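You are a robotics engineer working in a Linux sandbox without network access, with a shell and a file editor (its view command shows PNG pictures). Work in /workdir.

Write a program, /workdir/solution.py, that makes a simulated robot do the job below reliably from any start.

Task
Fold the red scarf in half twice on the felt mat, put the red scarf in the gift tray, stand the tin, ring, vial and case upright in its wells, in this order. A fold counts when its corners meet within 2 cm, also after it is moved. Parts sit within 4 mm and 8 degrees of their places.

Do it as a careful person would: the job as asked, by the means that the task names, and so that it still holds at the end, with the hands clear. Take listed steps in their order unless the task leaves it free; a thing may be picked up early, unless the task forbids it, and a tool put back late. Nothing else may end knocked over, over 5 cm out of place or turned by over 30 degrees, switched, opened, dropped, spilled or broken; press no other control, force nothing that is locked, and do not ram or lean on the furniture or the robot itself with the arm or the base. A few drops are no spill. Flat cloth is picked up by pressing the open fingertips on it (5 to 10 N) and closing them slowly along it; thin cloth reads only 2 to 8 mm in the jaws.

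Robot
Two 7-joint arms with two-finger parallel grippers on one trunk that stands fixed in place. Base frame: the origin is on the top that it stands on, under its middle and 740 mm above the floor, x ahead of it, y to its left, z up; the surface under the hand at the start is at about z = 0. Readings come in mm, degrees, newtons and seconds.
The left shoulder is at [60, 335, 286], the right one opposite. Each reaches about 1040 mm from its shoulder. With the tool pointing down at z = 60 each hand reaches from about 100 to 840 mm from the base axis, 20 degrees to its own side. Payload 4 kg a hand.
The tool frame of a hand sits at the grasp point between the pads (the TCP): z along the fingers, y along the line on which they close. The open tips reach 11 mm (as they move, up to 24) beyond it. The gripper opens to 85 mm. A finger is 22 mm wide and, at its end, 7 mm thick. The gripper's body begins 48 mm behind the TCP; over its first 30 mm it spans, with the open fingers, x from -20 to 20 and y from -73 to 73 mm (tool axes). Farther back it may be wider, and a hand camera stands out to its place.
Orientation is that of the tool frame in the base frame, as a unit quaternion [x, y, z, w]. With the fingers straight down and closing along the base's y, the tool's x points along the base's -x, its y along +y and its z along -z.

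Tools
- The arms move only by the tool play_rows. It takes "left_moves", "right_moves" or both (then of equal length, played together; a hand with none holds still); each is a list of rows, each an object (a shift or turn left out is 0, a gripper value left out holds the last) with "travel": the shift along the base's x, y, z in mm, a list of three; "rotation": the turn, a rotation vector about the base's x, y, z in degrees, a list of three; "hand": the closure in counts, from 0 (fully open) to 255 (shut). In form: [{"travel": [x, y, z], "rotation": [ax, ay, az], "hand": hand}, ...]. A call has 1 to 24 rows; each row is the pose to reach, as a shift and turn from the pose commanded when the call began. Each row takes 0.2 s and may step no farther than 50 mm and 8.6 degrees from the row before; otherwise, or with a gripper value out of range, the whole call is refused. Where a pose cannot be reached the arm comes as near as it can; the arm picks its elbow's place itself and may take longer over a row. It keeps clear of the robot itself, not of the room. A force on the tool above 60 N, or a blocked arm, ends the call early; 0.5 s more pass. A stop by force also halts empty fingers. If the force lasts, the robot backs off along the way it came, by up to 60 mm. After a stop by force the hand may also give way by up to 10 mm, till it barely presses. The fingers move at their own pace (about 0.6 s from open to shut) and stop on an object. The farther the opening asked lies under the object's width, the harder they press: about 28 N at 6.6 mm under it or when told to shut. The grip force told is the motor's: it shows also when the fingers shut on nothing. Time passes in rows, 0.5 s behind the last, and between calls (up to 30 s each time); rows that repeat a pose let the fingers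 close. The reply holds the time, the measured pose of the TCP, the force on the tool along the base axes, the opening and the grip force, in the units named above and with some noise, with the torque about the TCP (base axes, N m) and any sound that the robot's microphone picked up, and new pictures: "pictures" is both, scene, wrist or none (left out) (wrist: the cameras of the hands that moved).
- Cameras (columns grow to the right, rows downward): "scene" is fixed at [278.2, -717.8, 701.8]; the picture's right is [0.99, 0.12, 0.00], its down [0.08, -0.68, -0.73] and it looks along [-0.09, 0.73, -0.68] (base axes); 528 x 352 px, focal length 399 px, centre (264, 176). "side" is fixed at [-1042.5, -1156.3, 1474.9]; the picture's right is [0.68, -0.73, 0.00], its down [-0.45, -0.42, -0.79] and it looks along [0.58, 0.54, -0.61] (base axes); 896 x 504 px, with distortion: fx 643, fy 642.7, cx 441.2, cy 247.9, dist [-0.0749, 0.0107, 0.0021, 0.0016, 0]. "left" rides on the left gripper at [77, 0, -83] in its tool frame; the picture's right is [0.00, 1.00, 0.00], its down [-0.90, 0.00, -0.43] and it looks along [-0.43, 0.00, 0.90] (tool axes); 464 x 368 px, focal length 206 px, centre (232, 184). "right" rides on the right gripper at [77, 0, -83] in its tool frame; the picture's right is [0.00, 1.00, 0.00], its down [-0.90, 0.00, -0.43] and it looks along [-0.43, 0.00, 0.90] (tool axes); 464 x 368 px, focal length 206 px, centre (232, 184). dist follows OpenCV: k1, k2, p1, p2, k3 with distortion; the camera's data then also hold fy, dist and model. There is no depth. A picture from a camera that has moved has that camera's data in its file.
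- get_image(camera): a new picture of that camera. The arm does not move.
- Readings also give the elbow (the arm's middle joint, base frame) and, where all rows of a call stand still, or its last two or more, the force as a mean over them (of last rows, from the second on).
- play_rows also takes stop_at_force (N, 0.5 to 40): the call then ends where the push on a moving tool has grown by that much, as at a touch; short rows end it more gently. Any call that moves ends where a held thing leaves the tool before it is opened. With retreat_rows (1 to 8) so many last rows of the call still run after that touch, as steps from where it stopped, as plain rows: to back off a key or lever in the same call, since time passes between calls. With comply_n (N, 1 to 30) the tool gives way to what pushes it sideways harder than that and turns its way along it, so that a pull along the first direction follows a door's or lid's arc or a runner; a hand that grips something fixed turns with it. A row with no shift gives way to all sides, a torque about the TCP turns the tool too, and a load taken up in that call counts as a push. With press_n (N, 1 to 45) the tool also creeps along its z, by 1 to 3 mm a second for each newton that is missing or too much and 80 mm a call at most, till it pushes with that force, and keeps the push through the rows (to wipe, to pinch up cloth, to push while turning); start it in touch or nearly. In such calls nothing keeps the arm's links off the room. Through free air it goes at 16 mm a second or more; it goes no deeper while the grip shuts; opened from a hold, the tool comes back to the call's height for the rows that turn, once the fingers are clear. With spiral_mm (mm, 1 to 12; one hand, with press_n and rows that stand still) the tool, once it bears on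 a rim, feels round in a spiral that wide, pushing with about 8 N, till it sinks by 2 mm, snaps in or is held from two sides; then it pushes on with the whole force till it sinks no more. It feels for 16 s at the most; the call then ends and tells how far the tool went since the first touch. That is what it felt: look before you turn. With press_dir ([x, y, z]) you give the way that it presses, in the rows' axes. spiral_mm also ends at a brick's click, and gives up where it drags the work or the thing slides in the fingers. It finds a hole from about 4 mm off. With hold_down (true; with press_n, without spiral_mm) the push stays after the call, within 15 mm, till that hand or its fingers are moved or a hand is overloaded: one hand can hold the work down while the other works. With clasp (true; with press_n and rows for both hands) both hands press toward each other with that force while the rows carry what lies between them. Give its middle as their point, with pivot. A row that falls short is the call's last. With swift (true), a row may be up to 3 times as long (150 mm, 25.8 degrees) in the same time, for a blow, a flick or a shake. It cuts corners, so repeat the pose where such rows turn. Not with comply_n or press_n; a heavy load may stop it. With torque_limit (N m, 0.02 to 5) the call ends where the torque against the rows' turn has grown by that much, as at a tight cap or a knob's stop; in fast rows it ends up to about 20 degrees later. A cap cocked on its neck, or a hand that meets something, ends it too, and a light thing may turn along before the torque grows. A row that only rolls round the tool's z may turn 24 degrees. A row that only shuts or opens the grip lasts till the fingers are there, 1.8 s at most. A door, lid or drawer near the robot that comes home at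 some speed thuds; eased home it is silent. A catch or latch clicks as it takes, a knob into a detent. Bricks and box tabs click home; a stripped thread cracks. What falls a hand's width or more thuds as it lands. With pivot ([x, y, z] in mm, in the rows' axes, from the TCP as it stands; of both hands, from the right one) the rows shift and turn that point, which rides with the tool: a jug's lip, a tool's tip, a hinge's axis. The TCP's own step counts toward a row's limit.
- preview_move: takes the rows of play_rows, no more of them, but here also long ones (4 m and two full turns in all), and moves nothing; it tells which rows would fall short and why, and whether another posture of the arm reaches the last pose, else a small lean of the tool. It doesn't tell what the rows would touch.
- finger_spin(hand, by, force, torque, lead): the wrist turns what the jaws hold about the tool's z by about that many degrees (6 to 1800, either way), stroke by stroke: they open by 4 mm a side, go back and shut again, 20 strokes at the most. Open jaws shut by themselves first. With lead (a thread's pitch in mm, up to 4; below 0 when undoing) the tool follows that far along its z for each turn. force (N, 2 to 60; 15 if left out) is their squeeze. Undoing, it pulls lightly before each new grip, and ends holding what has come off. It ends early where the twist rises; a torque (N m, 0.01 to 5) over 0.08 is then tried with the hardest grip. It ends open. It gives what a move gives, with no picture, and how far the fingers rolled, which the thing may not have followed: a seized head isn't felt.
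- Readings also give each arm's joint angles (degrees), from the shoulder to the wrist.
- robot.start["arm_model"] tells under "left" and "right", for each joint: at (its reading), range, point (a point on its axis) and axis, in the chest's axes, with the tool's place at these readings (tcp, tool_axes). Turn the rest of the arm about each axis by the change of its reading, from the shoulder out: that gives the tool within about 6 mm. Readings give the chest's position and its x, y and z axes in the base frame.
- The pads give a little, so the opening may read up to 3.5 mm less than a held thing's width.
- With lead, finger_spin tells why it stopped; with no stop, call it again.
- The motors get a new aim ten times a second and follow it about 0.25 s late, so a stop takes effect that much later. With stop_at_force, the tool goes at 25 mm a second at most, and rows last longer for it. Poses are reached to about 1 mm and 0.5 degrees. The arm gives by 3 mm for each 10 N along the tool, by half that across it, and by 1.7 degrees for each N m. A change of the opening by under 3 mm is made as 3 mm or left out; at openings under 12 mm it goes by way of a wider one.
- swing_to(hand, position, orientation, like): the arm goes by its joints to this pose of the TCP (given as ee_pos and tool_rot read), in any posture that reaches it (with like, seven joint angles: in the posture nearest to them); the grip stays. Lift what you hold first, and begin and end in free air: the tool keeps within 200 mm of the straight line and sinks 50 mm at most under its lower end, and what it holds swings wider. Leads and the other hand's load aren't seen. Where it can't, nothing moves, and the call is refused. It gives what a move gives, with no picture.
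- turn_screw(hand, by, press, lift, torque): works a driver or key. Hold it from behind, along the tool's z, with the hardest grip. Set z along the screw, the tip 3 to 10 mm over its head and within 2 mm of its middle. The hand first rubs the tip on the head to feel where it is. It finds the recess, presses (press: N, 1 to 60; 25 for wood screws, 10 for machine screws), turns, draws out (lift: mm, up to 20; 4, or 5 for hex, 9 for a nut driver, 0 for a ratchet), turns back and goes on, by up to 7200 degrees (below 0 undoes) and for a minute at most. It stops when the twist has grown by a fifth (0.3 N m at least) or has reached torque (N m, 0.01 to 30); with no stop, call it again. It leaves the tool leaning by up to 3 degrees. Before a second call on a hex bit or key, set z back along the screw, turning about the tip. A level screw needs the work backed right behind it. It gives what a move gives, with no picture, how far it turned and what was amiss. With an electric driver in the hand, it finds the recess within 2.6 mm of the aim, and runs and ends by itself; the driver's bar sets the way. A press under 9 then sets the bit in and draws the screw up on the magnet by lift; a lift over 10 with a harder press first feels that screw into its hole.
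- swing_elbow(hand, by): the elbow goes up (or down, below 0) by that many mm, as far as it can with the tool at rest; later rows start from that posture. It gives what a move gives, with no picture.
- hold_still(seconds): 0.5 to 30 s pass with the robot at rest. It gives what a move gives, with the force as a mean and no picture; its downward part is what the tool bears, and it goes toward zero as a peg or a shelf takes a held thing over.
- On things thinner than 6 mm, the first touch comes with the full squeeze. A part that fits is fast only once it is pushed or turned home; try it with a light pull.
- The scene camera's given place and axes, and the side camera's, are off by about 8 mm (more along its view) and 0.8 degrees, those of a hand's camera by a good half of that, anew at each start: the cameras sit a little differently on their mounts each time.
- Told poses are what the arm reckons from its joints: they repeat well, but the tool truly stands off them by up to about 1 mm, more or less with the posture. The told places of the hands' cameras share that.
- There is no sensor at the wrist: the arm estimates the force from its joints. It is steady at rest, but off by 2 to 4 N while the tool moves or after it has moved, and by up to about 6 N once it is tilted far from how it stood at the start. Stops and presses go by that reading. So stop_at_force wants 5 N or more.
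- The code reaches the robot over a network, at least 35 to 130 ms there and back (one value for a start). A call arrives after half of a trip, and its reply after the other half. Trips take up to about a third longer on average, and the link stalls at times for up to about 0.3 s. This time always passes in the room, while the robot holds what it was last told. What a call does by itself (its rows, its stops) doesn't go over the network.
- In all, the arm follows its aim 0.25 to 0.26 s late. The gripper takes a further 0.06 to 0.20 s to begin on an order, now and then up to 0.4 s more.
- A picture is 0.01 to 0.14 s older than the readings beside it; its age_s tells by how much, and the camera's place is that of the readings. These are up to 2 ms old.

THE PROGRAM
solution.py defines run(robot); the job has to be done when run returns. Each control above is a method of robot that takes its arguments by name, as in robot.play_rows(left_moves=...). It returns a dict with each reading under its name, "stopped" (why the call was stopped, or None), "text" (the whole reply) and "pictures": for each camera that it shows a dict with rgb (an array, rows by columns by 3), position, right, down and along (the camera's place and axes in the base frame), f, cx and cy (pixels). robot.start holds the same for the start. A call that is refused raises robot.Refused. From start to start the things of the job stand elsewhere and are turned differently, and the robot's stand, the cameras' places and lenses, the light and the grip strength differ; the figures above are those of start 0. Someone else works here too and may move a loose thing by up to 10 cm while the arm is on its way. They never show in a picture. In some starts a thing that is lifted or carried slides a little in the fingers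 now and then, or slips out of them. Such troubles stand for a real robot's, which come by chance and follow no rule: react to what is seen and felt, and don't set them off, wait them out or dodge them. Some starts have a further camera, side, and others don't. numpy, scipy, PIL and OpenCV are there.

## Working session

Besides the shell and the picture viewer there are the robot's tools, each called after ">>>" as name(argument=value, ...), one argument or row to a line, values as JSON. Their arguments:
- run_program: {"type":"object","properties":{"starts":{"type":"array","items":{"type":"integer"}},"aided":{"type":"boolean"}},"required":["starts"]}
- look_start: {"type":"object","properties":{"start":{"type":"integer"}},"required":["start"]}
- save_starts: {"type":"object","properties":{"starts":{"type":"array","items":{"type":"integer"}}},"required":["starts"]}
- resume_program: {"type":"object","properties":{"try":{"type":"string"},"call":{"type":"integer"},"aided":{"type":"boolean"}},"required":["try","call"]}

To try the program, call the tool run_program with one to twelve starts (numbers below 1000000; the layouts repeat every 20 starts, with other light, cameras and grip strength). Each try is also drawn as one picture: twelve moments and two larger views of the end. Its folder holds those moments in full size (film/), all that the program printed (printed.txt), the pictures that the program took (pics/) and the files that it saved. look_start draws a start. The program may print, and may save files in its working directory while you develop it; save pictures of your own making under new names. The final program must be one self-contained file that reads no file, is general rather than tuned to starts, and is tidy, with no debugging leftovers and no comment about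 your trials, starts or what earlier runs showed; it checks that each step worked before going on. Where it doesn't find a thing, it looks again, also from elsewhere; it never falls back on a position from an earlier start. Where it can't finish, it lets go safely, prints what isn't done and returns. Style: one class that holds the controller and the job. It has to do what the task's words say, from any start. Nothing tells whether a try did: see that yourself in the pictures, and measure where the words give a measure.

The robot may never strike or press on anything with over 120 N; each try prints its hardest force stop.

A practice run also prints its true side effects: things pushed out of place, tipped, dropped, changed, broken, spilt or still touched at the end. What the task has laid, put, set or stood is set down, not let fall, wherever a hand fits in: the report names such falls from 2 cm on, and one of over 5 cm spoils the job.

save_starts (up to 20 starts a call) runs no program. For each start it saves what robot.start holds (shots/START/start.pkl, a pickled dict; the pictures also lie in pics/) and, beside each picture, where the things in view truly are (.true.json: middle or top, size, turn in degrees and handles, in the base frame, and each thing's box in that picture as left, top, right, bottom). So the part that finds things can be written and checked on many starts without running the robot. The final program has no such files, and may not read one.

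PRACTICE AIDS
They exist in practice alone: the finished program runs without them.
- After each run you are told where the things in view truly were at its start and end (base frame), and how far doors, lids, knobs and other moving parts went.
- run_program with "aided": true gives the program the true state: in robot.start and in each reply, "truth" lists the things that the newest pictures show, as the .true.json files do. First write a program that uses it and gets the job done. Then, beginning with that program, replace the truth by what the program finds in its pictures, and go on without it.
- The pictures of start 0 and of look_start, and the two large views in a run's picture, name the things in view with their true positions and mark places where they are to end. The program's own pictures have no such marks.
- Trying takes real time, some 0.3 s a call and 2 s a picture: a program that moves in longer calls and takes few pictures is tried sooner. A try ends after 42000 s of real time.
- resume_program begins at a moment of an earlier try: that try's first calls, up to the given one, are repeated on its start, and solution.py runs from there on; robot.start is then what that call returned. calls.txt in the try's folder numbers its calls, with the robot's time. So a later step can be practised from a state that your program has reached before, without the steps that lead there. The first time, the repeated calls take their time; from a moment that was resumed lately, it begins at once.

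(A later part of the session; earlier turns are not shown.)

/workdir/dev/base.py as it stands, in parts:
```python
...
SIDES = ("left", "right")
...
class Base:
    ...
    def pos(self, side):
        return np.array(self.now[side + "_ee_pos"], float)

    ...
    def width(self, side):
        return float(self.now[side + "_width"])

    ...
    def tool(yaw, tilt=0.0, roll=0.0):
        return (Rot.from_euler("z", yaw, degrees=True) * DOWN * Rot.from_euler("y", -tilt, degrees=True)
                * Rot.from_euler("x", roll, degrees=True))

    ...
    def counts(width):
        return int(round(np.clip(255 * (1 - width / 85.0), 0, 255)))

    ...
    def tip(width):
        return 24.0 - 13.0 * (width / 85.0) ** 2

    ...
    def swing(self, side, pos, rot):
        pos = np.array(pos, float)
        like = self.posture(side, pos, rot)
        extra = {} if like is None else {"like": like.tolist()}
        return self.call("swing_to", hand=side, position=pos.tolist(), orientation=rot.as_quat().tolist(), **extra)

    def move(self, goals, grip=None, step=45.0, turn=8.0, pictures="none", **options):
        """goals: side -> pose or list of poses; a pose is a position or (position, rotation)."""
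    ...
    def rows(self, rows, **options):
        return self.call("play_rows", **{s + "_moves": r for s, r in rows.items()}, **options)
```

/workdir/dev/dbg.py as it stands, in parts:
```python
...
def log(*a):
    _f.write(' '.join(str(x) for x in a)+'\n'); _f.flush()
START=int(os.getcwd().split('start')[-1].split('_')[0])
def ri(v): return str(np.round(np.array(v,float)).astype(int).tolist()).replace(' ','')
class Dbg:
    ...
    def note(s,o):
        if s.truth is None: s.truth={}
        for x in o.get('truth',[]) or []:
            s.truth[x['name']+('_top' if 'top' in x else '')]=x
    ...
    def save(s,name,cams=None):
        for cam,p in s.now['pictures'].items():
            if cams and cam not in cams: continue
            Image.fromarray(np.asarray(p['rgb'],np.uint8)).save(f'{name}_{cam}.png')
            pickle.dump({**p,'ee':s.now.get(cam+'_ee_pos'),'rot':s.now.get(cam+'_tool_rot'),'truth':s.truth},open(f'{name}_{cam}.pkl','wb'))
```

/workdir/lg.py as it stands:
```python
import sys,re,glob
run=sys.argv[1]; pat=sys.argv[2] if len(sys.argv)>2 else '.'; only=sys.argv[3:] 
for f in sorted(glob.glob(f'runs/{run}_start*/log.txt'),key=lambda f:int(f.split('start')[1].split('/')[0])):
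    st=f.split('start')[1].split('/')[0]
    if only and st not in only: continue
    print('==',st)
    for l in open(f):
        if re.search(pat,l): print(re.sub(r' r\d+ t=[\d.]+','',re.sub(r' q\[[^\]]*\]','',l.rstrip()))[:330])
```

>>> run_program(
  starts=[2,22,42,62,82,102,122,142,162,182],
  aided=true,
)

```text
start 2: the program ran to its end; ended at 175 s after 72 calls; force stops 0; side effects: none; picture: runs/008_start2/film.png
truly, at the start (base frame, mm): red scarf middle [400.0, 153.0, 3.0], its own corners [[220.0, 333.0, 3.0], [220.0, -27.0, 3.0], [580.0, -27.0, 3.0], [580.0, 333.0, 3.0]], 100% lying open; felt mat top [460.0, 173.0, 3.0], turned 90.0 degrees; gift tray top [292.0, -237.0, 4.0], turned 90.0 degrees; hair pin tin middle [545.0, -533.0, 13.0], turned -57.0 degrees; wooden scarf ring middle [162.0, -542.0, 13.0], turned -142.0 degrees; glitter vial middle [370.0, -502.0, 21.0], turned 82.0 degrees; brooch case middle [302.0, -531.0, 15.0], turned -171.0 degrees; gift tray middle [292.0, -277.0, 15.0], turned -90.0 degrees; small wicker basket middle [531.0, -291.0, 20.0], turned -88.0 degrees; bare hair stick middle [232.0, -646.0, 22.0], turned -90.0 degrees; bare hair stick middle [232.0, -684.0, 22.0], turned -90.0 degrees; stick rest middle [210.0, -685.0, 11.0], turned -90.0 degrees; bare hair stick middle [232.0, -722.0, 22.0], turned -90.0 degrees; hair stick pattern card middle [619.0, -845.0, 133.0], turned -90.0 degrees
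truly, at the end (base frame, mm): red scarf middle [403.0, 212.0, 10.0], its own corners [[359.0, 330.0, 4.0], [306.0, 45.0, 23.0], [495.0, 51.0, 6.0], [472.0, 383.0, 7.0]], 52% lying open; felt mat top [460.0, 173.0, 3.0], turned 90.0 degrees; gift tray top [292.0, -237.0, 4.0], turned 90.0 degrees; hair pin tin middle [545.0, -533.0, 13.0], turned -57.0 degrees; wooden scarf ring middle [162.0, -542.0, 13.0], turned -142.0 degrees; glitter vial middle [370.0, -502.0, 21.0], turned 82.0 degrees; brooch case middle [302.0, -531.0, 15.0], turned -171.0 degrees; folded teal t-shirt middle [345.0, 568.0, 31.0], turned -89.0 degrees; folded teal t-shirt middle [355.0, 572.0, 10.0], turned -91.0 degrees; small wicker basket middle [531.0, -291.0, 20.0], turned -88.0 degrees; gift tray middle [292.0, -277.0, 15.0], turned -90.0 degrees; wicker basket middle [645.0, 643.0, 45.0], turned -90.0 degrees; teal t-shirt middle [648.0, 652.0, 40.0], its own corners (two of the hem, then the upper outer ends) [[569.0, 647.0, 9.0], [641.0, 656.0, 9.0], [697.0, 554.0, 9.0], [593.0, 729.0, 9.0]], the middle of its top edge [732.0, 630.0, 13.0], 20% lying open

start 22: the program ran to its end; ended at 169 s after 72 calls; force stops 0; side effects: none; picture: runs/008_start22/film.png
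truly, at the start (base frame, mm): red scarf middle [400.0, 153.0, 3.0], its own corners [[220.0, 333.0, 3.0], [220.0, -27.0, 3.0], [580.0, -27.0, 3.0], [580.0, 333.0, 3.0]], 100% lying open; felt mat top [460.0, 173.0, 3.0], turned 90.0 degrees; gift tray top [292.0, -237.0, 4.0], turned 90.0 degrees; hair pin tin middle [545.0, -533.0, 13.0], turned -57.0 degrees; wooden scarf ring middle [162.0, -542.0, 13.0], turned -142.0 degrees; glitter vial middle [370.0, -502.0, 21.0], turned 82.0 degrees; brooch case middle [302.0, -531.0, 15.0], turned -171.0 degrees; bare hair stick middle [232.0, -646.0, 22.0], turned -90.0 degrees; gift tray middle [292.0, -277.0, 15.0], turned -90.0 degrees; small wicker basket middle [531.0, -291.0, 20.0], turned -88.0 degrees; bare hair stick middle [232.0, -684.0, 22.0], turned -90.0 degrees; hair stick pattern card middle [619.0, -845.0, 133.0], turned -90.0 degrees; bare hair stick middle [232.0, -722.0, 22.0], turned -90.0 degrees; stick rest middle [210.0, -685.0, 11.0], turned -90.0 degrees; pearl bead middle [260.0, -830.0, 11.0], turned -90.0 degrees
truly, at the end (base frame, mm): red scarf middle [402.0, 135.0, 9.0], its own corners [[286.0, 326.0, 4.0], [261.0, -14.0, 8.0], [497.0, -51.0, 6.0], [549.0, 292.0, 4.0]], 68% lying open; felt mat top [460.0, 173.0, 3.0], turned 90.0 degrees; gift tray top [292.0, -237.0, 4.0], turned 90.0 degrees; hair pin tin middle [545.0, -533.0, 13.0], turned -57.0 degrees; wooden scarf ring middle [162.0, -542.0, 13.0], turned -142.0 degrees; glitter vial middle [370.0, -502.0, 21.0], turned 82.0 degrees; brooch case middle [302.0, -531.0, 15.0], turned -171.0 degrees; small wicker basket middle [531.0, -291.0, 20.0], turned -88.0 degrees; folded teal t-shirt middle [345.0, 568.0, 31.0],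 turned -89.0 degrees; folded teal t-shirt middle [355.0, 572.0, 10.0], turned -91.0 degrees; gift tray middle [292.0, -277.0, 15.0], turned -90.0 degrees

start 42: the program ran to its end; ended at 186 s after 72 calls; force stops 0; side effects: none; picture: runs/008_start42/film.png
truly, at the start (base frame, mm): red scarf middle [400.0, 153.0, 3.0], its own corners [[220.0, 333.0, 3.0], [220.0, -27.0, 3.0], [580.0, -27.0, 3.0], [580.0, 333.0, 3.0]], 100% lying open; felt mat top [460.0, 173.0, 3.0], turned 90.0 degrees; gift tray top [292.0, -238.0, 4.0], turned 90.0 degrees; hair pin tin middle [545.0, -533.0, 13.0], turned -57.0 degrees; wooden scarf ring middle [162.0, -542.0, 13.0], turned -142.0 degrees; glitter vial middle [369.0, -502.0, 21.0], turned 82.0 degrees; brooch case middle [301.0, -531.0, 15.0], turned -171.0 degrees; bare hair stick middle [232.0, -647.0, 22.0], turned -90.0 degrees; bare hair stick middle [232.0, -685.0, 22.0], turned -90.0 degrees; bare hair stick middle [232.0, -723.0, 22.0], turned -90.0 degrees; stick rest middle [210.0, -685.0, 11.0], turned -90.0 degrees; small wicker basket middle [531.0, -291.0, 20.0], turned -88.0 degrees; hair stick pattern card middle [619.0, -845.0, 133.0], turned -90.0 degrees; pearl bead middle [260.0, -830.0, 11.0], turned -90.0 degrees; pearl bead middle [210.0, -830.0, 11.0], turned -90.0 degrees; spacer bead middle [160.0, -830.0, 8.0], turned -90.0 degrees
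truly, at the end (base frame, mm): red scarf middle [393.0, 166.0, 9.0], its own corners [[300.0, 332.0, 18.0], [256.0, 12.0, 6.0], [500.0, -17.0, 6.0], [503.0, 316.0, 5.0]], 60% lying open; felt mat top [460.0, 173.0, 3.0], turned 90.0 degrees; gift tray top [292.0, -238.0, 4.0], turned 90.0 degrees; hair pin tin middle [545.0, -533.0, 13.0], turned -57.0 degrees; wooden scarf ring middle [162.0, -542.0, 13.0], turned -142.0 degrees; glitter vial middle [369.0, -502.0, 21.0], turned 82.0 degrees; brooch case middle [301.0, -531.0, 15.0], turned -171.0 degrees; folded teal t-shirt middle [345.0, 568.0, 31.0], turned -89.0 degrees; folded teal t-shirt middle [355.0, 572.0, 10.0], turned -91.0 degrees; small wicker basket middle [531.0, -291.0, 20.0], turned -88.0 degrees; gift tray middle [292.0, -278.0, 15.0], turned -90.0 degrees

start 62: the program ran to its end; ended at 174 s after 72 calls; force stops 0; side effects: none; picture: runs/008_start62/film.png
truly, at the start (base frame, mm): red scarf middle [400.0, 153.0, 3.0], its own corners [[220.0, 333.0, 3.0], [220.0, -27.0, 3.0], [580.0, -27.0, 3.0], [580.0, 333.0, 3.0]], 100% lying open; felt mat top [460.0, 173.0, 3.0], turned 90.0 degrees; gift tray top [292.0, -238.0, 4.0], turned 90.0 degrees; hair pin tin middle [545.0, -533.0, 13.0], turned -57.0 degrees; wooden scarf ring middle [162.0, -542.0, 13.0], turned -142.0 degrees; glitter vial middle [369.0, -502.0, 21.0], turned 82.0 degrees; brooch case middle [301.0, -531.0, 15.0], turned -171.0 degrees; hair stick pattern card middle [619.0, -845.0, 133.0], turned -90.0 degrees; bare hair stick middle [232.0, -647.0, 22.0], turned -90.0 degrees; bare hair stick middle [232.0, -685.0, 22.0], turned -90.0 degrees; bare hair stick middle [232.0, -723.0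, 22.0], turned -90.0 degrees; stick rest middle [210.0, -685.0, 11.0], turned -90.0 degrees; small wicker basket middle [531.0, -291.0, 20.0], turned -88.0 degrees; gift tray middle [292.0, -278.0, 15.0], turned -90.0 degrees; pearl bead middle [260.0, -830.0, 11.0], turned -90.0 degrees; pearl bead middle [210.0, -830.0, 11.0], turned -90.0 degrees
truly, at the end (base frame, mm): red scarf middle [404.0, 149.0, 10.0], its own corners [[310.0, 317.0, 17.0], [295.0, -21.0, 3.0], [499.0, -18.0, 4.0], [496.0, 316.0, 21.0]], 58% lying open; felt mat top [460.0, 173.0, 3.0], turned 90.0 degrees; gift tray top [292.0, -238.0, 4.0], turned 90.0 degrees; hair pin tin middle [545.0, -533.0, 13.0], turned -57.0 degrees; wooden scarf ring middle [162.0, -542.0, 13.0], turned -142.0 degrees; glitter vial middle [369.0, -502.0, 21.0], turned 82.0 degrees; brooch case middle [301.0, -531.0, 15.0], turned -171.0 degrees; folded teal t-shirt middle [345.0, 568.0, 31.0], turned -89.0 degrees; small wicker basket middle [531.0, -291.0, 20.0], turned -88.0 degrees; folded teal t-shirt middle [355.0, 572.0, 10.0], turned -91.0 degrees; gift tray middle [292.0, -278.0, 15.0], turned -90.0 degrees

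start 82: the program ran to its end; ended at 177 s after 72 calls; force stops 0; side effects: none; picture: runs/008_start82/film.png
truly, at the start (base frame, mm): red scarf middle [400.0, 153.0, 3.0], its own corners [[220.0, 333.0, 3.0], [220.0, -27.0, 3.0], [580.0, -27.0, 3.0], [580.0, 333.0, 3.0]], 100% lying open; felt mat top [460.0, 173.0, 3.0], turned 90.0 degrees; gift tray top [292.0, -238.0, 4.0], turned 90.0 degrees; hair pin tin middle [545.0, -533.0, 13.0], turned -57.0 degrees; wooden scarf ring middle [162.0, -542.0, 13.0], turned -142.0 degrees; glitter vial middle [369.0, -502.0, 21.0], turned 82.0 degrees; brooch case middle [301.0, -531.0, 15.0], turned -171.0 degrees; small wicker basket middle [531.0, -291.0, 20.0], turned -88.0 degrees; bare hair stick middle [232.0, -647.0, 22.0], turned -90.0 degrees; gift tray middle [292.0, -278.0, 15.0], turned -90.0 degrees; hair stick pattern card middle [619.0, -845.0, 133.0], turned -90.0 degrees; bare hair stick middle [232.0, -685.0, 22.0], turned -90.0 degrees; stick rest middle [210.0, -685.0, 11.0], turned -90.0 degrees; bare hair stick middle [232.0, -723.0, 22.0], turned -90.0 degrees
truly, at the end (base frame, mm): red scarf middle [409.0, 145.0, 10.0], its own corners [[304.0, 335.0, 3.0], [311.0, -11.0, 10.0], [497.0, -25.0, 14.0], [528.0, 281.0, 22.0]], 59% lying open; felt mat top [460.0, 173.0, 3.0], turned 90.0 degrees; gift tray top [292.0, -238.0, 4.0], turned 90.0 degrees; hair pin tin middle [545.0, -533.0, 13.0], turned -57.0 degrees; wooden scarf ring middle [162.0, -542.0, 13.0], turned -142.0 degrees; glitter vial middle [369.0, -502.0, 21.0], turned 82.0 degrees; brooch case middle [301.0, -531.0, 15.0], turned -171.0 degrees; folded teal t-shirt middle [345.0, 568.0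, 31.0], turned -89.0 degrees; folded teal t-shirt middle [355.0, 572.0, 10.0], turned -91.0 degrees; small wicker basket middle [531.0, -291.0, 20.0], turned -88.0 degrees; gift tray middle [292.0, -278.0, 15.0], turned -90.0 degrees; wicker basket middle [645.0, 642.0, 45.0], turned -90.0 degrees; teal t-shirt middle [648.0, 652.0, 40.0], its own corners (two of the hem, then the upper outer ends) [[569.0, 647.0, 9.0], [641.0, 656.0, 9.0], [697.0, 553.0, 9.0], [593.0, 729.0, 9.0]], the middle of its top edge [732.0, 629.0, 13.0], 20% lying open

start 102: the program ran to its end; ended at 167 s after 72 calls; force stops 0; side effects: none; picture: runs/008_start102/film.png
truly, at the start (base frame, mm): red scarf middle [400.0, 153.0, 3.0], its own corners [[220.0, 333.0, 3.0], [220.0, -27.0, 3.0], [580.0, -27.0, 3.0], [580.0, 333.0, 3.0]], 100% lying open; felt mat top [460.0, 173.0, 3.0], turned 90.0 degrees; gift tray top [292.0, -237.0, 4.0], turned 90.0 degrees; hair pin tin middle [545.0, -533.0, 13.0], turned -57.0 degrees; wooden scarf ring middle [162.0, -542.0, 13.0], turned -142.0 degrees; glitter vial middle [370.0, -502.0, 21.0], turned 82.0 degrees; brooch case middle [302.0, -531.0, 15.0], turned -171.0 degrees; bare hair stick middle [232.0, -646.0, 22.0], turned -90.0 degrees; gift tray middle [292.0, -277.0, 15.0], turned -90.0 degrees; bare hair stick middle [232.0, -684.0, 22.0], turned -90.0 degrees; stick rest middle [210.0, -685.0, 11.0], turned -90.0 degrees; bare hair stick middle [232.0, -722.0, 22.0], turned -90.0 degrees; small wicker basket middle [531.0, -291.0, 20.0], turned -88.0 degrees
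truly, at the end (base frame, mm): red scarf middle [413.0, 161.0, 9.0], its own corners [[292.0, 323.0, 26.0], [327.0, -23.0, 3.0], [510.0, 8.0, 6.0], [517.0, 340.0, 8.0]], 63% lying open; felt mat top [460.0, 173.0, 3.0], turned 90.0 degrees; gift tray top [292.0, -237.0, 4.0], turned 90.0 degrees; hair pin tin middle [545.0, -533.0, 13.0], turned -57.0 degrees; wooden scarf ring middle [162.0, -542.0, 13.0], turned -142.0 degrees; glitter vial middle [370.0, -502.0, 21.0], turned 82.0 degrees; brooch case middle [302.0, -531.0, 15.0], turned -171.0 degrees; folded teal t-shirt middle [345.0, 568.0, 31.0], turned -89.0 degrees; folded teal t-shirt middle [355.0, 572.0, 10.0], turned -91.0 degrees; small wicker basket middle [531.0, -291.0, 20.0], turned -88.0 degrees; gift tray middle [292.0, -277.0, 15.0], turned -90.0 degrees; wicker basket middle [645.0, 643.0, 45.0], turned -90.0 degrees; teal t-shirt middle [648.0, 652.0, 40.0], its own corners (two of the hem, then the upper outer ends) [[569.0, 647.0, 9.0], [641.0, 656.0, 9.0], [697.0, 554.0, 9.0], [593.0, 729.0, 9.0]], the middle of its top edge [732.0, 630.0, 13.0], 20% lying open

start 122: the program ran to its end; ended at 161 s after 72 calls; force stops 0; side effects: none; picture: runs/008_start122/film.png
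truly, at the start (base frame, mm): red scarf middle [400.0, 153.0, 3.0], its own corners [[220.0, 333.0, 3.0], [220.0, -27.0, 3.0], [580.0, -27.0, 3.0], [580.0, 333.0, 3.0]], 100% lying open; felt mat top [460.0, 173.0, 3.0], turned 90.0 degrees; gift tray top [292.0, -237.0, 4.0], turned 90.0 degrees; hair pin tin middle [545.0, -533.0, 13.0], turned -57.0 degrees; wooden scarf ring middle [162.0, -542.0, 13.0], turned -142.0 degrees; glitter vial middle [370.0, -502.0, 21.0], turned 82.0 degrees; brooch case middle [302.0, -531.0, 15.0], turned -171.0 degrees; bare hair stick middle [232.0, -646.0, 22.0], turned -90.0 degrees; bare hair stick middle [232.0, -684.0, 22.0], turned -90.0 degrees; bare hair stick middle [232.0, -722.0, 22.0], turned -90.0 degrees; stick rest middle [210.0, -685.0, 11.0], turned -90.0 degrees; hair stick pattern card middle [619.0, -845.0, 133.0], turned -90.0 degrees; gift tray middle [292.0, -277.0, 15.0], turned -90.0 degrees; pearl bead middle [260.0, -830.0, 11.0], turned -90.0 degrees; small wicker basket middle [531.0, -291.0, 20.0], turned -88.0 degrees; pearl bead middle [210.0, -830.0, 11.0], turned -90.0 degrees
truly, at the end (base frame, mm): red scarf middle [413.0, 179.0, 10.0], its own corners [[333.0, 334.0, 5.0], [284.0, 20.0, 7.0], [510.0, 22.0, 3.0], [512.0, 320.0, 10.0]], 58% lying open; felt mat top [460.0, 173.0, 3.0], turned 90.0 degrees; gift tray top [292.0, -237.0, 4.0], turned 90.0 degrees; hair pin tin middle [545.0, -533.0, 13.0], turned -57.0 degrees; wooden scarf ring middle [162.0, -542.0, 13.0], turned -142.0 degrees; glitter vial middle [370.0, -502.0, 21.0], turned 82.0 degrees; brooch case middle [302.0, -531.0, 15.0], turned -171.0 degrees; folded teal t-shirt middle [345.0, 568.0, 31.0], turned -89.0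 degrees; folded teal t-shirt middle [355.0, 572.0, 10.0], turned -91.0 degrees; small wicker basket middle [531.0, -291.0, 20.0], turned -88.0 degrees; gift tray middle [292.0, -277.0, 15.0], turned -90.0 degrees

start 142: the program ran to its end; ended at 186 s after 72 calls; force stops 0; side effects: none; picture: runs/008_start142/film.png
truly, at the start (base frame, mm): red scarf middle [400.0, 153.0, 3.0], its own corners [[220.0, 333.0, 3.0], [220.0, -27.0, 3.0], [580.0, -27.0, 3.0], [580.0, 333.0, 3.0]], 100% lying open; felt mat top [460.0, 173.0, 3.0], turned 90.0 degrees; gift tray top [292.0, -237.0, 4.0], turned 90.0 degrees; hair pin tin middle [545.0, -533.0, 13.0], turned -57.0 degrees; wooden scarf ring middle [162.0, -542.0, 13.0], turned -142.0 degrees; glitter vial middle [370.0, -502.0, 21.0], turned 82.0 degrees; brooch case middle [302.0, -531.0, 15.0], turned -171.0 degrees; small wicker basket middle [531.0, -291.0, 20.0], turned -88.0 degrees; gift tray middle [292.0, -277.0, 15.0], turned -90.0 degrees; hair stick pattern card middle [619.0, -845.0, 133.0], turned -90.0 degrees; bare hair stick middle [232.0, -646.0, 22.0], turned -90.0 degrees; bare hair stick middle [232.0, -684.0, 22.0], turned -90.0 degrees; bare hair stick middle [232.0, -722.0, 22.0], turned -90.0 degrees; stick rest middle [210.0, -685.0, 11.0], turned -90.0 degrees
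truly, at the end (base frame, mm): red scarf middle [410.0, 190.0, 8.0], its own corners [[311.0, 348.0, 27.0], [277.0, 33.0, 26.0], [515.0, 24.0, 3.0], [523.0, 345.0, 10.0]], 59% lying open; felt mat top [460.0, 173.0, 3.0], turned 90.0 degrees; gift tray top [292.0, -237.0, 4.0], turned 90.0 degrees; hair pin tin middle [545.0, -533.0, 13.0], turned -57.0 degrees; wooden scarf ring middle [162.0, -542.0, 13.0], turned -142.0 degrees; glitter vial middle [370.0, -502.0, 21.0], turned 82.0 degrees; brooch case middle [302.0, -531.0, 15.0], turned -171.0 degrees; folded teal t-shirt middle [345.0, 568.0, 31.0], turned -89.0 degrees; folded teal t-shirt middle [355.0, 572.0, 10.0], turned -91.0 degrees; small wicker basket middle [531.0, -291.0, 20.0], turned -88.0 degrees; gift tray middle [292.0, -277.0, 15.0], turned -90.0 degrees; wicker basket middle [645.0, 643.0, 45.0], turned -90.0 degrees; teal t-shirt middle [648.0, 652.0, 40.0], its own corners (two of the hem, then the upper outer ends) [[569.0, 647.0, 9.0], [641.0, 656.0, 9.0], [697.0, 554.0, 9.0], [593.0, 729.0, 9.0]], the middle of its top edge [732.0, 630.0, 13.0], 20% lying open

start 162: the program ran to its end; ended at 193 s after 72 calls; force stops 0; side effects: none; picture: runs/008_start162/film.png
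truly, at the start (base frame, mm): red scarf middle [400.0, 153.0, 3.0], its own corners [[220.0, 333.0, 3.0], [220.0, -27.0, 3.0], [580.0, -27.0, 3.0], [580.0, 333.0, 3.0]], 100% lying open; felt mat top [460.0, 173.0, 3.0], turned 90.0 degrees; gift tray top [292.0, -238.0, 4.0], turned 90.0 degrees; hair pin tin middle [545.0, -533.0, 13.0], turned -57.0 degrees; wooden scarf ring middle [162.0, -542.0, 13.0], turned -142.0 degrees; glitter vial middle [369.0, -502.0, 21.0], turned 82.0 degrees; brooch case middle [301.0, -531.0, 15.0], turned -171.0 degrees; bare hair stick middle [232.0, -647.0, 22.0], turned -90.0 degrees; hair stick pattern card middle [619.0, -845.0, 133.0], turned -90.0 degrees; bare hair stick middle [232.0, -685.0, 22.0], turned -90.0 degrees; bare hair stick middle [232.0, -723.0, 22.0], turned -90.0 degrees; stick rest middle [210.0, -685.0, 11.0], turned -90.0 degrees; small wicker basket middle [531.0, -291.0, 20.0], turned -88.0 degrees; pearl bead middle [260.0, -830.0, 11.0], turned -90.0 degrees; gift tray middle [292.0, -278.0, 15.0], turned -90.0 degrees
truly, at the end (base frame, mm): red scarf middle [416.0, 160.0, 9.0], its own corners [[319.0, 337.0, 8.0], [318.0, -12.0, 3.0], [509.0, 19.0, 11.0], [515.0, 320.0, 31.0]], 56% lying open; felt mat top [460.0, 173.0, 3.0], turned 90.0 degrees; gift tray top [292.0, -238.0, 4.0], turned 90.0 degrees; hair pin tin middle [545.0, -533.0, 13.0], turned -57.0 degrees; wooden scarf ring middle [162.0, -542.0, 13.0], turned -142.0 degrees; glitter vial middle [369.0, -502.0, 21.0], turned 82.0 degrees; brooch case middle [301.0, -531.0, 15.0], turned -171.0 degrees; folded teal t-shirt middle [345.0, 568.0, 31.0], turned -89.0 degrees; folded teal t-shirt middle [355.0, 572.0, 10.0],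 turned -91.0 degrees; small wicker basket middle [531.0, -291.0, 20.0], turned -88.0 degrees; gift tray middle [292.0, -278.0, 15.0], turned -90.0 degrees

start 182: the program ran to its end; ended at 203 s after 72 calls; force stops 0; side effects: none; picture: runs/008_start182/film.png
truly, at the start (base frame, mm): red scarf middle [400.0, 153.0, 3.0], its own corners [[220.0, 333.0, 3.0], [220.0, -27.0, 3.0], [580.0, -27.0, 3.0], [580.0, 333.0, 3.0]], 100% lying open; felt mat top [460.0, 173.0, 3.0], turned 90.0 degrees; gift tray top [292.0, -237.0, 4.0], turned 90.0 degrees; hair pin tin middle [545.0, -533.0, 13.0], turned -57.0 degrees; wooden scarf ring middle [162.0, -542.0, 13.0], turned -142.0 degrees; glitter vial middle [370.0, -502.0, 21.0], turned 82.0 degrees; brooch case middle [302.0, -531.0, 15.0], turned -171.0 degrees; bare hair stick middle [232.0, -646.0, 22.0], turned -90.0 degrees; bare hair stick middle [232.0, -684.0, 22.0], turned -90.0 degrees; hair stick pattern card middle [619.0, -845.0, 133.0], turned -90.0 degrees; bare hair stick middle [232.0, -722.0, 22.0], turned -90.0 degrees; stick rest middle [210.0, -685.0, 11.0], turned -90.0 degrees; pearl bead middle [260.0, -830.0, 11.0], turned -90.0 degrees; small wicker basket middle [531.0, -291.0, 20.0], turned -88.0 degrees; gift tray middle [292.0, -277.0, 15.0], turned -90.0 degrees; pearl bead middle [210.0, -830.0, 11.0], turned -90.0 degrees
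truly, at the end (base frame, mm): red scarf middle [418.0, 169.0, 8.0], its own corners [[283.0, 317.0, 3.0], [336.0, -23.0, 22.0], [561.0, 18.0, 12.0], [506.0, 356.0, 10.0]], 67% lying open; felt mat top [460.0, 173.0, 3.0], turned 90.0 degrees; gift tray top [292.0, -237.0, 4.0], turned 90.0 degrees; hair pin tin middle [545.0, -533.0, 13.0], turned -57.0 degrees; wooden scarf ring middle [162.0, -542.0, 13.0], turned -142.0 degrees; glitter vial middle [370.0, -502.0, 21.0], turned 82.0 degrees; brooch case middle [302.0, -531.0, 15.0], turned -171.0 degrees; folded teal t-shirt middle [345.0, 568.0, 31.0], turned -89.0 degrees; folded teal t-shirt middle [355.0, 572.0, 10.0], turned -91.0 degrees; small wicker basket middle [531.0, -291.0, 20.0], turned -88.0 degrees; gift tray middle [292.0, -277.0, 15.0], turned -90.0 degrees
```

```bash
cd /workdir; cat runs/008_start*/log.txt | grep '^T' | sed -e 's/\.0 / /g' -e 's/^T //' | awk '$2<=3' | sort -k2,2n -k1,1n; cat runs/008_start*/log.txt | grep '^T' | awk '{k=$3; n[k]++; if($28>0.3) s[k]++} END{for(k in n) print k,s[k]+0,n[k]}' | sort -n | tr '\n' ';'
```

```text
2 0 l w 84 ang -22 F 4 st 3.2 tilt 0 ins 24 off 0 | pre 3 1 | tops 3 3 3 W 0 | post 3 0.89
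22 0 l w 84 ang 0 F 15 st 3.2 tilt 25 ins 0 off 0 | pre 3 1 | tops 3 3 3 W 0 | post 3 1.0
42 0 l w 50 ang 22 F 15 st 6 tilt 0 ins 24 off 0 | pre 3 1 | tops 9 14 21 W 2 | post 23 0.94
62 0 l w 65 ang 0 F 15 st 15 tilt 25 ins 24 off 0 | pre 3 1 | tops 4 25 28 W 1.6 | post 20 0.93
82 0 l w 84 ang 45 F 15 st 15 tilt 25 ins 0 off 12 | pre 3 1 | tops 11 35 30 W 1.5 | post 26 0.92
102 0 l w 65 ang -45 F 15 st 6 tilt 0 ins 24 off 0 | pre 3 1 | tops 3 27 27 W 8.8 | post 27 0.93
122 0 l w 84 ang 22 F 4 st 3.2 tilt 0 ins 10 off 0 | pre 3 1 | tops 15 21 35 W 2.4 | post 31 0.93
142 0 l w 50 ang -45 F 15 st 3.2 tilt 0 ins 10 off 12 | pre 3 1 | tops 6 3 4 W 0 | post 5 0.95
162 0 l w 65 ang -45 F 30 st 3.2 tilt 0 ins 10 off 12 | pre 3 1 | tops 3 26 24 W 2.4 | post 19 0.93
182 0 l w 84 ang -45 F 4 st 3.2 tilt 0 ins 10 off 12 | pre 3 1 | tops 3 3 3 W 0 | post 3 0.91
2 1 r w 50 ang 0 F 15 st 15 tilt 25 ins 24 off 0 | pre 3 0.89 | tops 3 18 20 W 0 | post 19 0.83
22 1 r w 65 ang -45 F 8 st 3.2 tilt 25 ins 0 off 12 | pre 3 1 | tops 3 16 18 W 0 | post 18 0.94
42 1 r w 84 ang -22 F 4 st 6 tilt 25 ins 24 off 12 | pre 23 0.94 | tops 19 31 34 W 1.6 | post 24 0.85
62 1 r w 50 ang -45 F 15 st 6 tilt 25 ins 0 off 12 | pre 20 0.93 | tops 21 25 26 W 1.6 | post 28 0.85
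82 1 r w 84 ang 22 F 8 st 15 tilt 25 ins 10 off 0 | pre 26 0.92 | tops 26 26 26 W 2 | post 26 0.86
102 1 r w 50 ang -45 F 15 st 6 tilt 0 ins 10 off 12 | pre 27 0.93 | tops 27 25 36 W 0 | post 24 0.86
122 1 r w 50 ang -45 F 30 st 3.2 tilt 0 ins 0 off 12 | pre 31 0.93 | tops 34 35 37 W 3.3 | post 37 0.87
142 1 r w 84 ang -45 F 30 st 6 tilt 25 ins 0 off 0 | pre 5 0.95 | tops 5 4 4 W 8.4 | post 10 0.86
162 1 r w 84 ang 22 F 4 st 15 tilt 0 ins 24 off 0 | pre 19 0.93 | tops 20 31 28 W 1.9 | post 23 0.85
182 1 r w 50 ang 45 F 30 st 3.2 tilt 0 ins 10 off 12 | pre 3 0.91 | tops 20 29 29 W 2 | post 19 0.88
2 2 l w 84 ang -45 F 15 st 3.2 tilt 0 ins 10 off 0 | pre 19 0.83 | tops 18 23 23 W 0 | post 28 0.73
22 2 l w 50 ang 45 F 4 st 3.2 tilt 0 ins 10 off 0 | pre 18 0.94 | tops 19 25 26 W 1.7 | post 19 0.93
42 2 l w 84 ang 22 F 15 st 3.2 tilt 25 ins 10 off 12 | pre 24 0.85 | tops 21 27 27 W 1.6 | post 23 0.81
62 2 l w 84 ang 45 F 8 st 15 tilt 0 ins 0 off 0 | pre 28 0.85 | tops 28 29 30 W 2.1 | post 29 0.8
82 2 l w 50 ang -22 F 8 st 15 tilt 0 ins 0 off 12 | pre 26 0.86 | tops 26 26 26 W 1.5 | post 27 0.83
102 2 l w 84 ang 0 F 15 st 15 tilt 0 ins 0 off 0 | pre 24 0.86 | tops 24 24 24 W 0 | post 24 0.86
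122 2 l w 65 ang -45 F 15 st 15 tilt 0 ins 24 off 0 | pre 37 0.87 | tops 36 43 38 W 2 | post 39 0.8
142 2 l w 50 ang -22 F 4 st 6 tilt 0 ins 10 off 12 | pre 10 0.86 | tops 19 45 45 W 0 | post 33 0.81
162 2 l w 50 ang -22 F 8 st 6 tilt 0 ins 10 off 12 | pre 23 0.85 | tops 26 30 31 W 0 | post 29 0.8
182 2 l w 50 ang -22 F 30 st 6 tilt 0 ins 24 off 12 | pre 19 0.88 | tops 20 25 25 W 7.9 | post 22 0.84
2 3 r w 65 ang -22 F 4 st 15 tilt 0 ins 24 off 12 | pre 28 0.73 | tops 28 27 27 W 0 | post 25 0.68
22 3 r w 65 ang 0 F 4 st 6 tilt 0 ins 24 off 0 | pre 19 0.93 | tops 21 25 27 W 1.7 | post 22 0.87
42 3 r w 65 ang -22 F 30 st 15 tilt 0 ins 10 off 12 | pre 23 0.81 | tops 24 33 33 W 8 | post 30 0.78
62 3 r w 84 ang 0 F 4 st 3.2 tilt 0 ins 0 off 0 | pre 29 0.8 | tops 29 29 29 W 1.2 | post 29 0.77
82 3 r w 65 ang 22 F 8 st 15 tilt 25 ins 24 off 0 | pre 27 0.83 | tops 27 28 28 W 2 | post 31 0.79
102 3 r w 50 ang 0 F 8 st 15 tilt 25 ins 24 off 12 | pre 24 0.86 | tops 24 29 33 W 0 | post 29 0.81
122 3 r w 50 ang 0 F 15 st 6 tilt 0 ins 0 off 0 | pre 39 0.8 | tops 39 38 38 W 1.5 | post 38 0.77
142 3 r w 65 ang -45 F 30 st 3.2 tilt 0 ins 0 off 12 | pre 33 0.81 | tops 34 34 34 W 1.5 | post 27 0.77
162 3 r w 50 ang 0 F 30 st 3.2 tilt 0 ins 24 off 12 | pre 29 0.8 | tops 31 34 34 W 1.9 | post 30 0.78
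182 3 r w 50 ang -45 F 8 st 15 tilt 25 ins 24 off 12 | pre 22 0.84 | tops 23 32 30 W 1.7 | post 31 0.78
0 10 10;1 10 10;2 10 10;3 10 10;4 10 10;5 10 10;6 10 10;7 10 10;8 10 10;9 10 10;
```

```bash
cd /workdir; python3 lg.py 008 '^\[(3|4|5|6|7|8|9) ' 42 | cut -c1-170
cat > dev/ex.py <<'E'
from base import *
from dbg import *
class X(Dbg,Base):
    def sc(s):
        t=s.truth['red scarf']; return np.array(t['own_corners']),t['top_z'],t['lies_open']
    def pair(s,c,z,ang,half,yaw,roll=0,tilt=0):
        d=np.array([np.cos(np.radians(ang)),np.sin(np.radians(ang))])*half
        return {'left':(np.r_[c+d,z],s.tool(yaw,-tilt,roll)),'right':(np.r_[c-d,z],s.tool(yaw,tilt,roll))}
    def seq(s,L,**k): return s.move({h:[p[h] for p in L] for h in SIDES},**k)
    def touch(s,at,w,F,z=3):
        s.tag='down'; s.move({h:[(np.r_[p[:2],s.tip(w)+z+25],r),(np.r_[p[:2],s.tip(w)+z+3],r)] for h,(p,r) in at.items()},grip=w)
        s.tag='press'; s.rows({h:[{}]*4 for h in at},press_n=F,press_dir=[0,0,-1])
    def close(s,hands,prof,F):
        s.tag='close'; s.rows({h:[{'hand':s.counts(w),'rotation':[0,0,a]} for w,a in prof] for h in hands},press_n=F,press_dir=[0,0,-1])
    def shut(s,hands,**k):
        s.tag='shut'; s.rows({h:[{'hand':255}] for h in hands},**k)
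def ramp(w0,w1,a0=0,a1=0,st=4.5,n=None):
    n=n or max(1,int(round(abs(w0-w1)/st))); return [(w0+(w1-w0)*(i+1)/n,a0+(a1-a0)*(i+1)/n) for i in range(n)]
E
cat > solution.py <<'E'
import sys; sys.path.insert(0,'/workdir/dev')
from ex import *
S=[14+20*i for i in range(2,14)]
PAR=[('tw',60,-15,0),('tw',60,-25,-12),('tw',48,-25,-12),('tw',75,-20,0),('pre',60,45,0),('pre',60,45,-12),('pre',48,30,-12),('pre',75,30,0),('bias',60,12,0),('bias',48,22,-12),('bias',60,12,-12),('tw',60,15,0)]
def run(robot):
    b=X(robot); b.note(robot.start); kind,w,a,off=PAR[S.index(START)]; F=8
    c=np.array(b.truth['red scarf']['centre'][:2])+[off,0]; half=162
    for h,(p,r) in b.pair(c,150,90,half,90).items(): b.swing(h,p,r)
    if kind=='tw':
        b.touch(b.pair(c,0,90,half,90),w,F); b.close(SIDES,ramp(w,w-7,0,a,n=5),F); t1=b.sc()[1]
        b.close(SIDES,ramp(w-7,w-20,0,-a*.4,n=4)+ramp(w-20,8,-a*.4,-a),F)
    elif kind=='pre':
        b.touch(b.pair(c,0,90,half-15,90+a),w,F); b.close(SIDES,ramp(w,w-16),F); t1=b.sc()[1]
        b.move({h:b.pos(h)+[0,0,25] for h in SIDES})
        b.touch(b.pair(c,0,90,half,90),w-10,F); b.close(SIDES,ramp(w-10,8),F)
    else:
        b.touch(b.pair(c,0,90,half,90+a),w,F); b.close(SIDES,ramp(w,w-16),F); t1=b.sc()[1]; b.close(SIDES,ramp(w-16,8),F)
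    b.shut(SIDES,pictures='wrist'); b.save('a')
    log('T',START,kind,w,a,off,'t1',t1,'top',b.sc()[1],'W',b.width('left'),b.width('right'))
    if min(b.width(h) for h in SIDES)<.3: return
    half-=3; y=c[1]; P=lambda x,z,roll=0:b.pair(np.array([x,y]),z,90,half,90,roll)
    def rep(t):
        C,top,op=b.sc(); x=b.pos('left')[0]
        log('T  ',t,'hand',ri(b.pos('left')[[0,2]]),'front-rear L',ri(C[3]-C[0]),'R',ri(C[2]-C[1]),'rear behind',ri(x-C[:2,0]),'z',ri(C[:,2]),'top',top)
    b.tag='lift'; b.seq([P(400,225)],step=25); rep('hang')
    for k,(name,path) in enumerate([('45',[(290,185),(440,36)]),('shallow',[(250,175),(320,160),(520,36)]),('roll',[(290,175),(440,36)])]):
        roll=35 if name=='roll' else 0
        b.tag='back'; b.seq([P(b.pos('left')[0]-80,225),P(250,225,roll)],step=35,pictures='scene' if k!=1 else 'none'); b.save(f'h{k}'); rep('hang')
        b.tag='lay'; b.seq([P(x,z,roll) for x,z in path],step=20); rep(name); x=path[-1][0]
        for d in (30,70):
            b.seq([P(x+d,36,roll)],step=15,pictures='wrist' if d==70 else 'none'); rep(' drag%d'%d)
        b.save(f'l{k}')
E
```

```text
== 42
[3  ] l[400,299,27] F[-1,-1,0] w50.4 g0 S[[220,333,3],[220,-27,3],[580,-27,3],[580,333,3]] top3 op1.0
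[4  ] l[400,299,25] F[-3,0,14] w51.2 g3 S[[227,339,3],[221,-21,3],[582,-21,3],[575,339,3]] top9 op1.0
[5  ] l[402,300,28] F[2,-1,16] w30.0 g4 S[[240,349,3],[220,-11,3],[580,-20,3],[569,341,3]] top9 op0.98
[6  ] l[402,300,28] F[0,-1,-1] w19.6 g0 S[[246,354,3],[220,-5,3],[580,-17,3],[563,343,3]] top14 op0.97 stopped in row 2 (left hand): the held thing left the tool; the com
[7  ] l[403,300,28] F[0,-1,-1] w2.0 g12 S[[255,360,3],[220,2,3],[579,-12,3],[549,346,3]] top21 op0.94
[8  ] l[403,299,25] F[0,0,6] w50.4 g1 S[[249,359,6],[220,0,3],[580,-10,3],[552,349,3]] top25 op0.94
[9  ] l[402,299,68] F[0,-1,0] w50.4 g0 S[[249,359,4],[220,0,3],[580,-9,3],[551,349,3]] top23 op0.94
```

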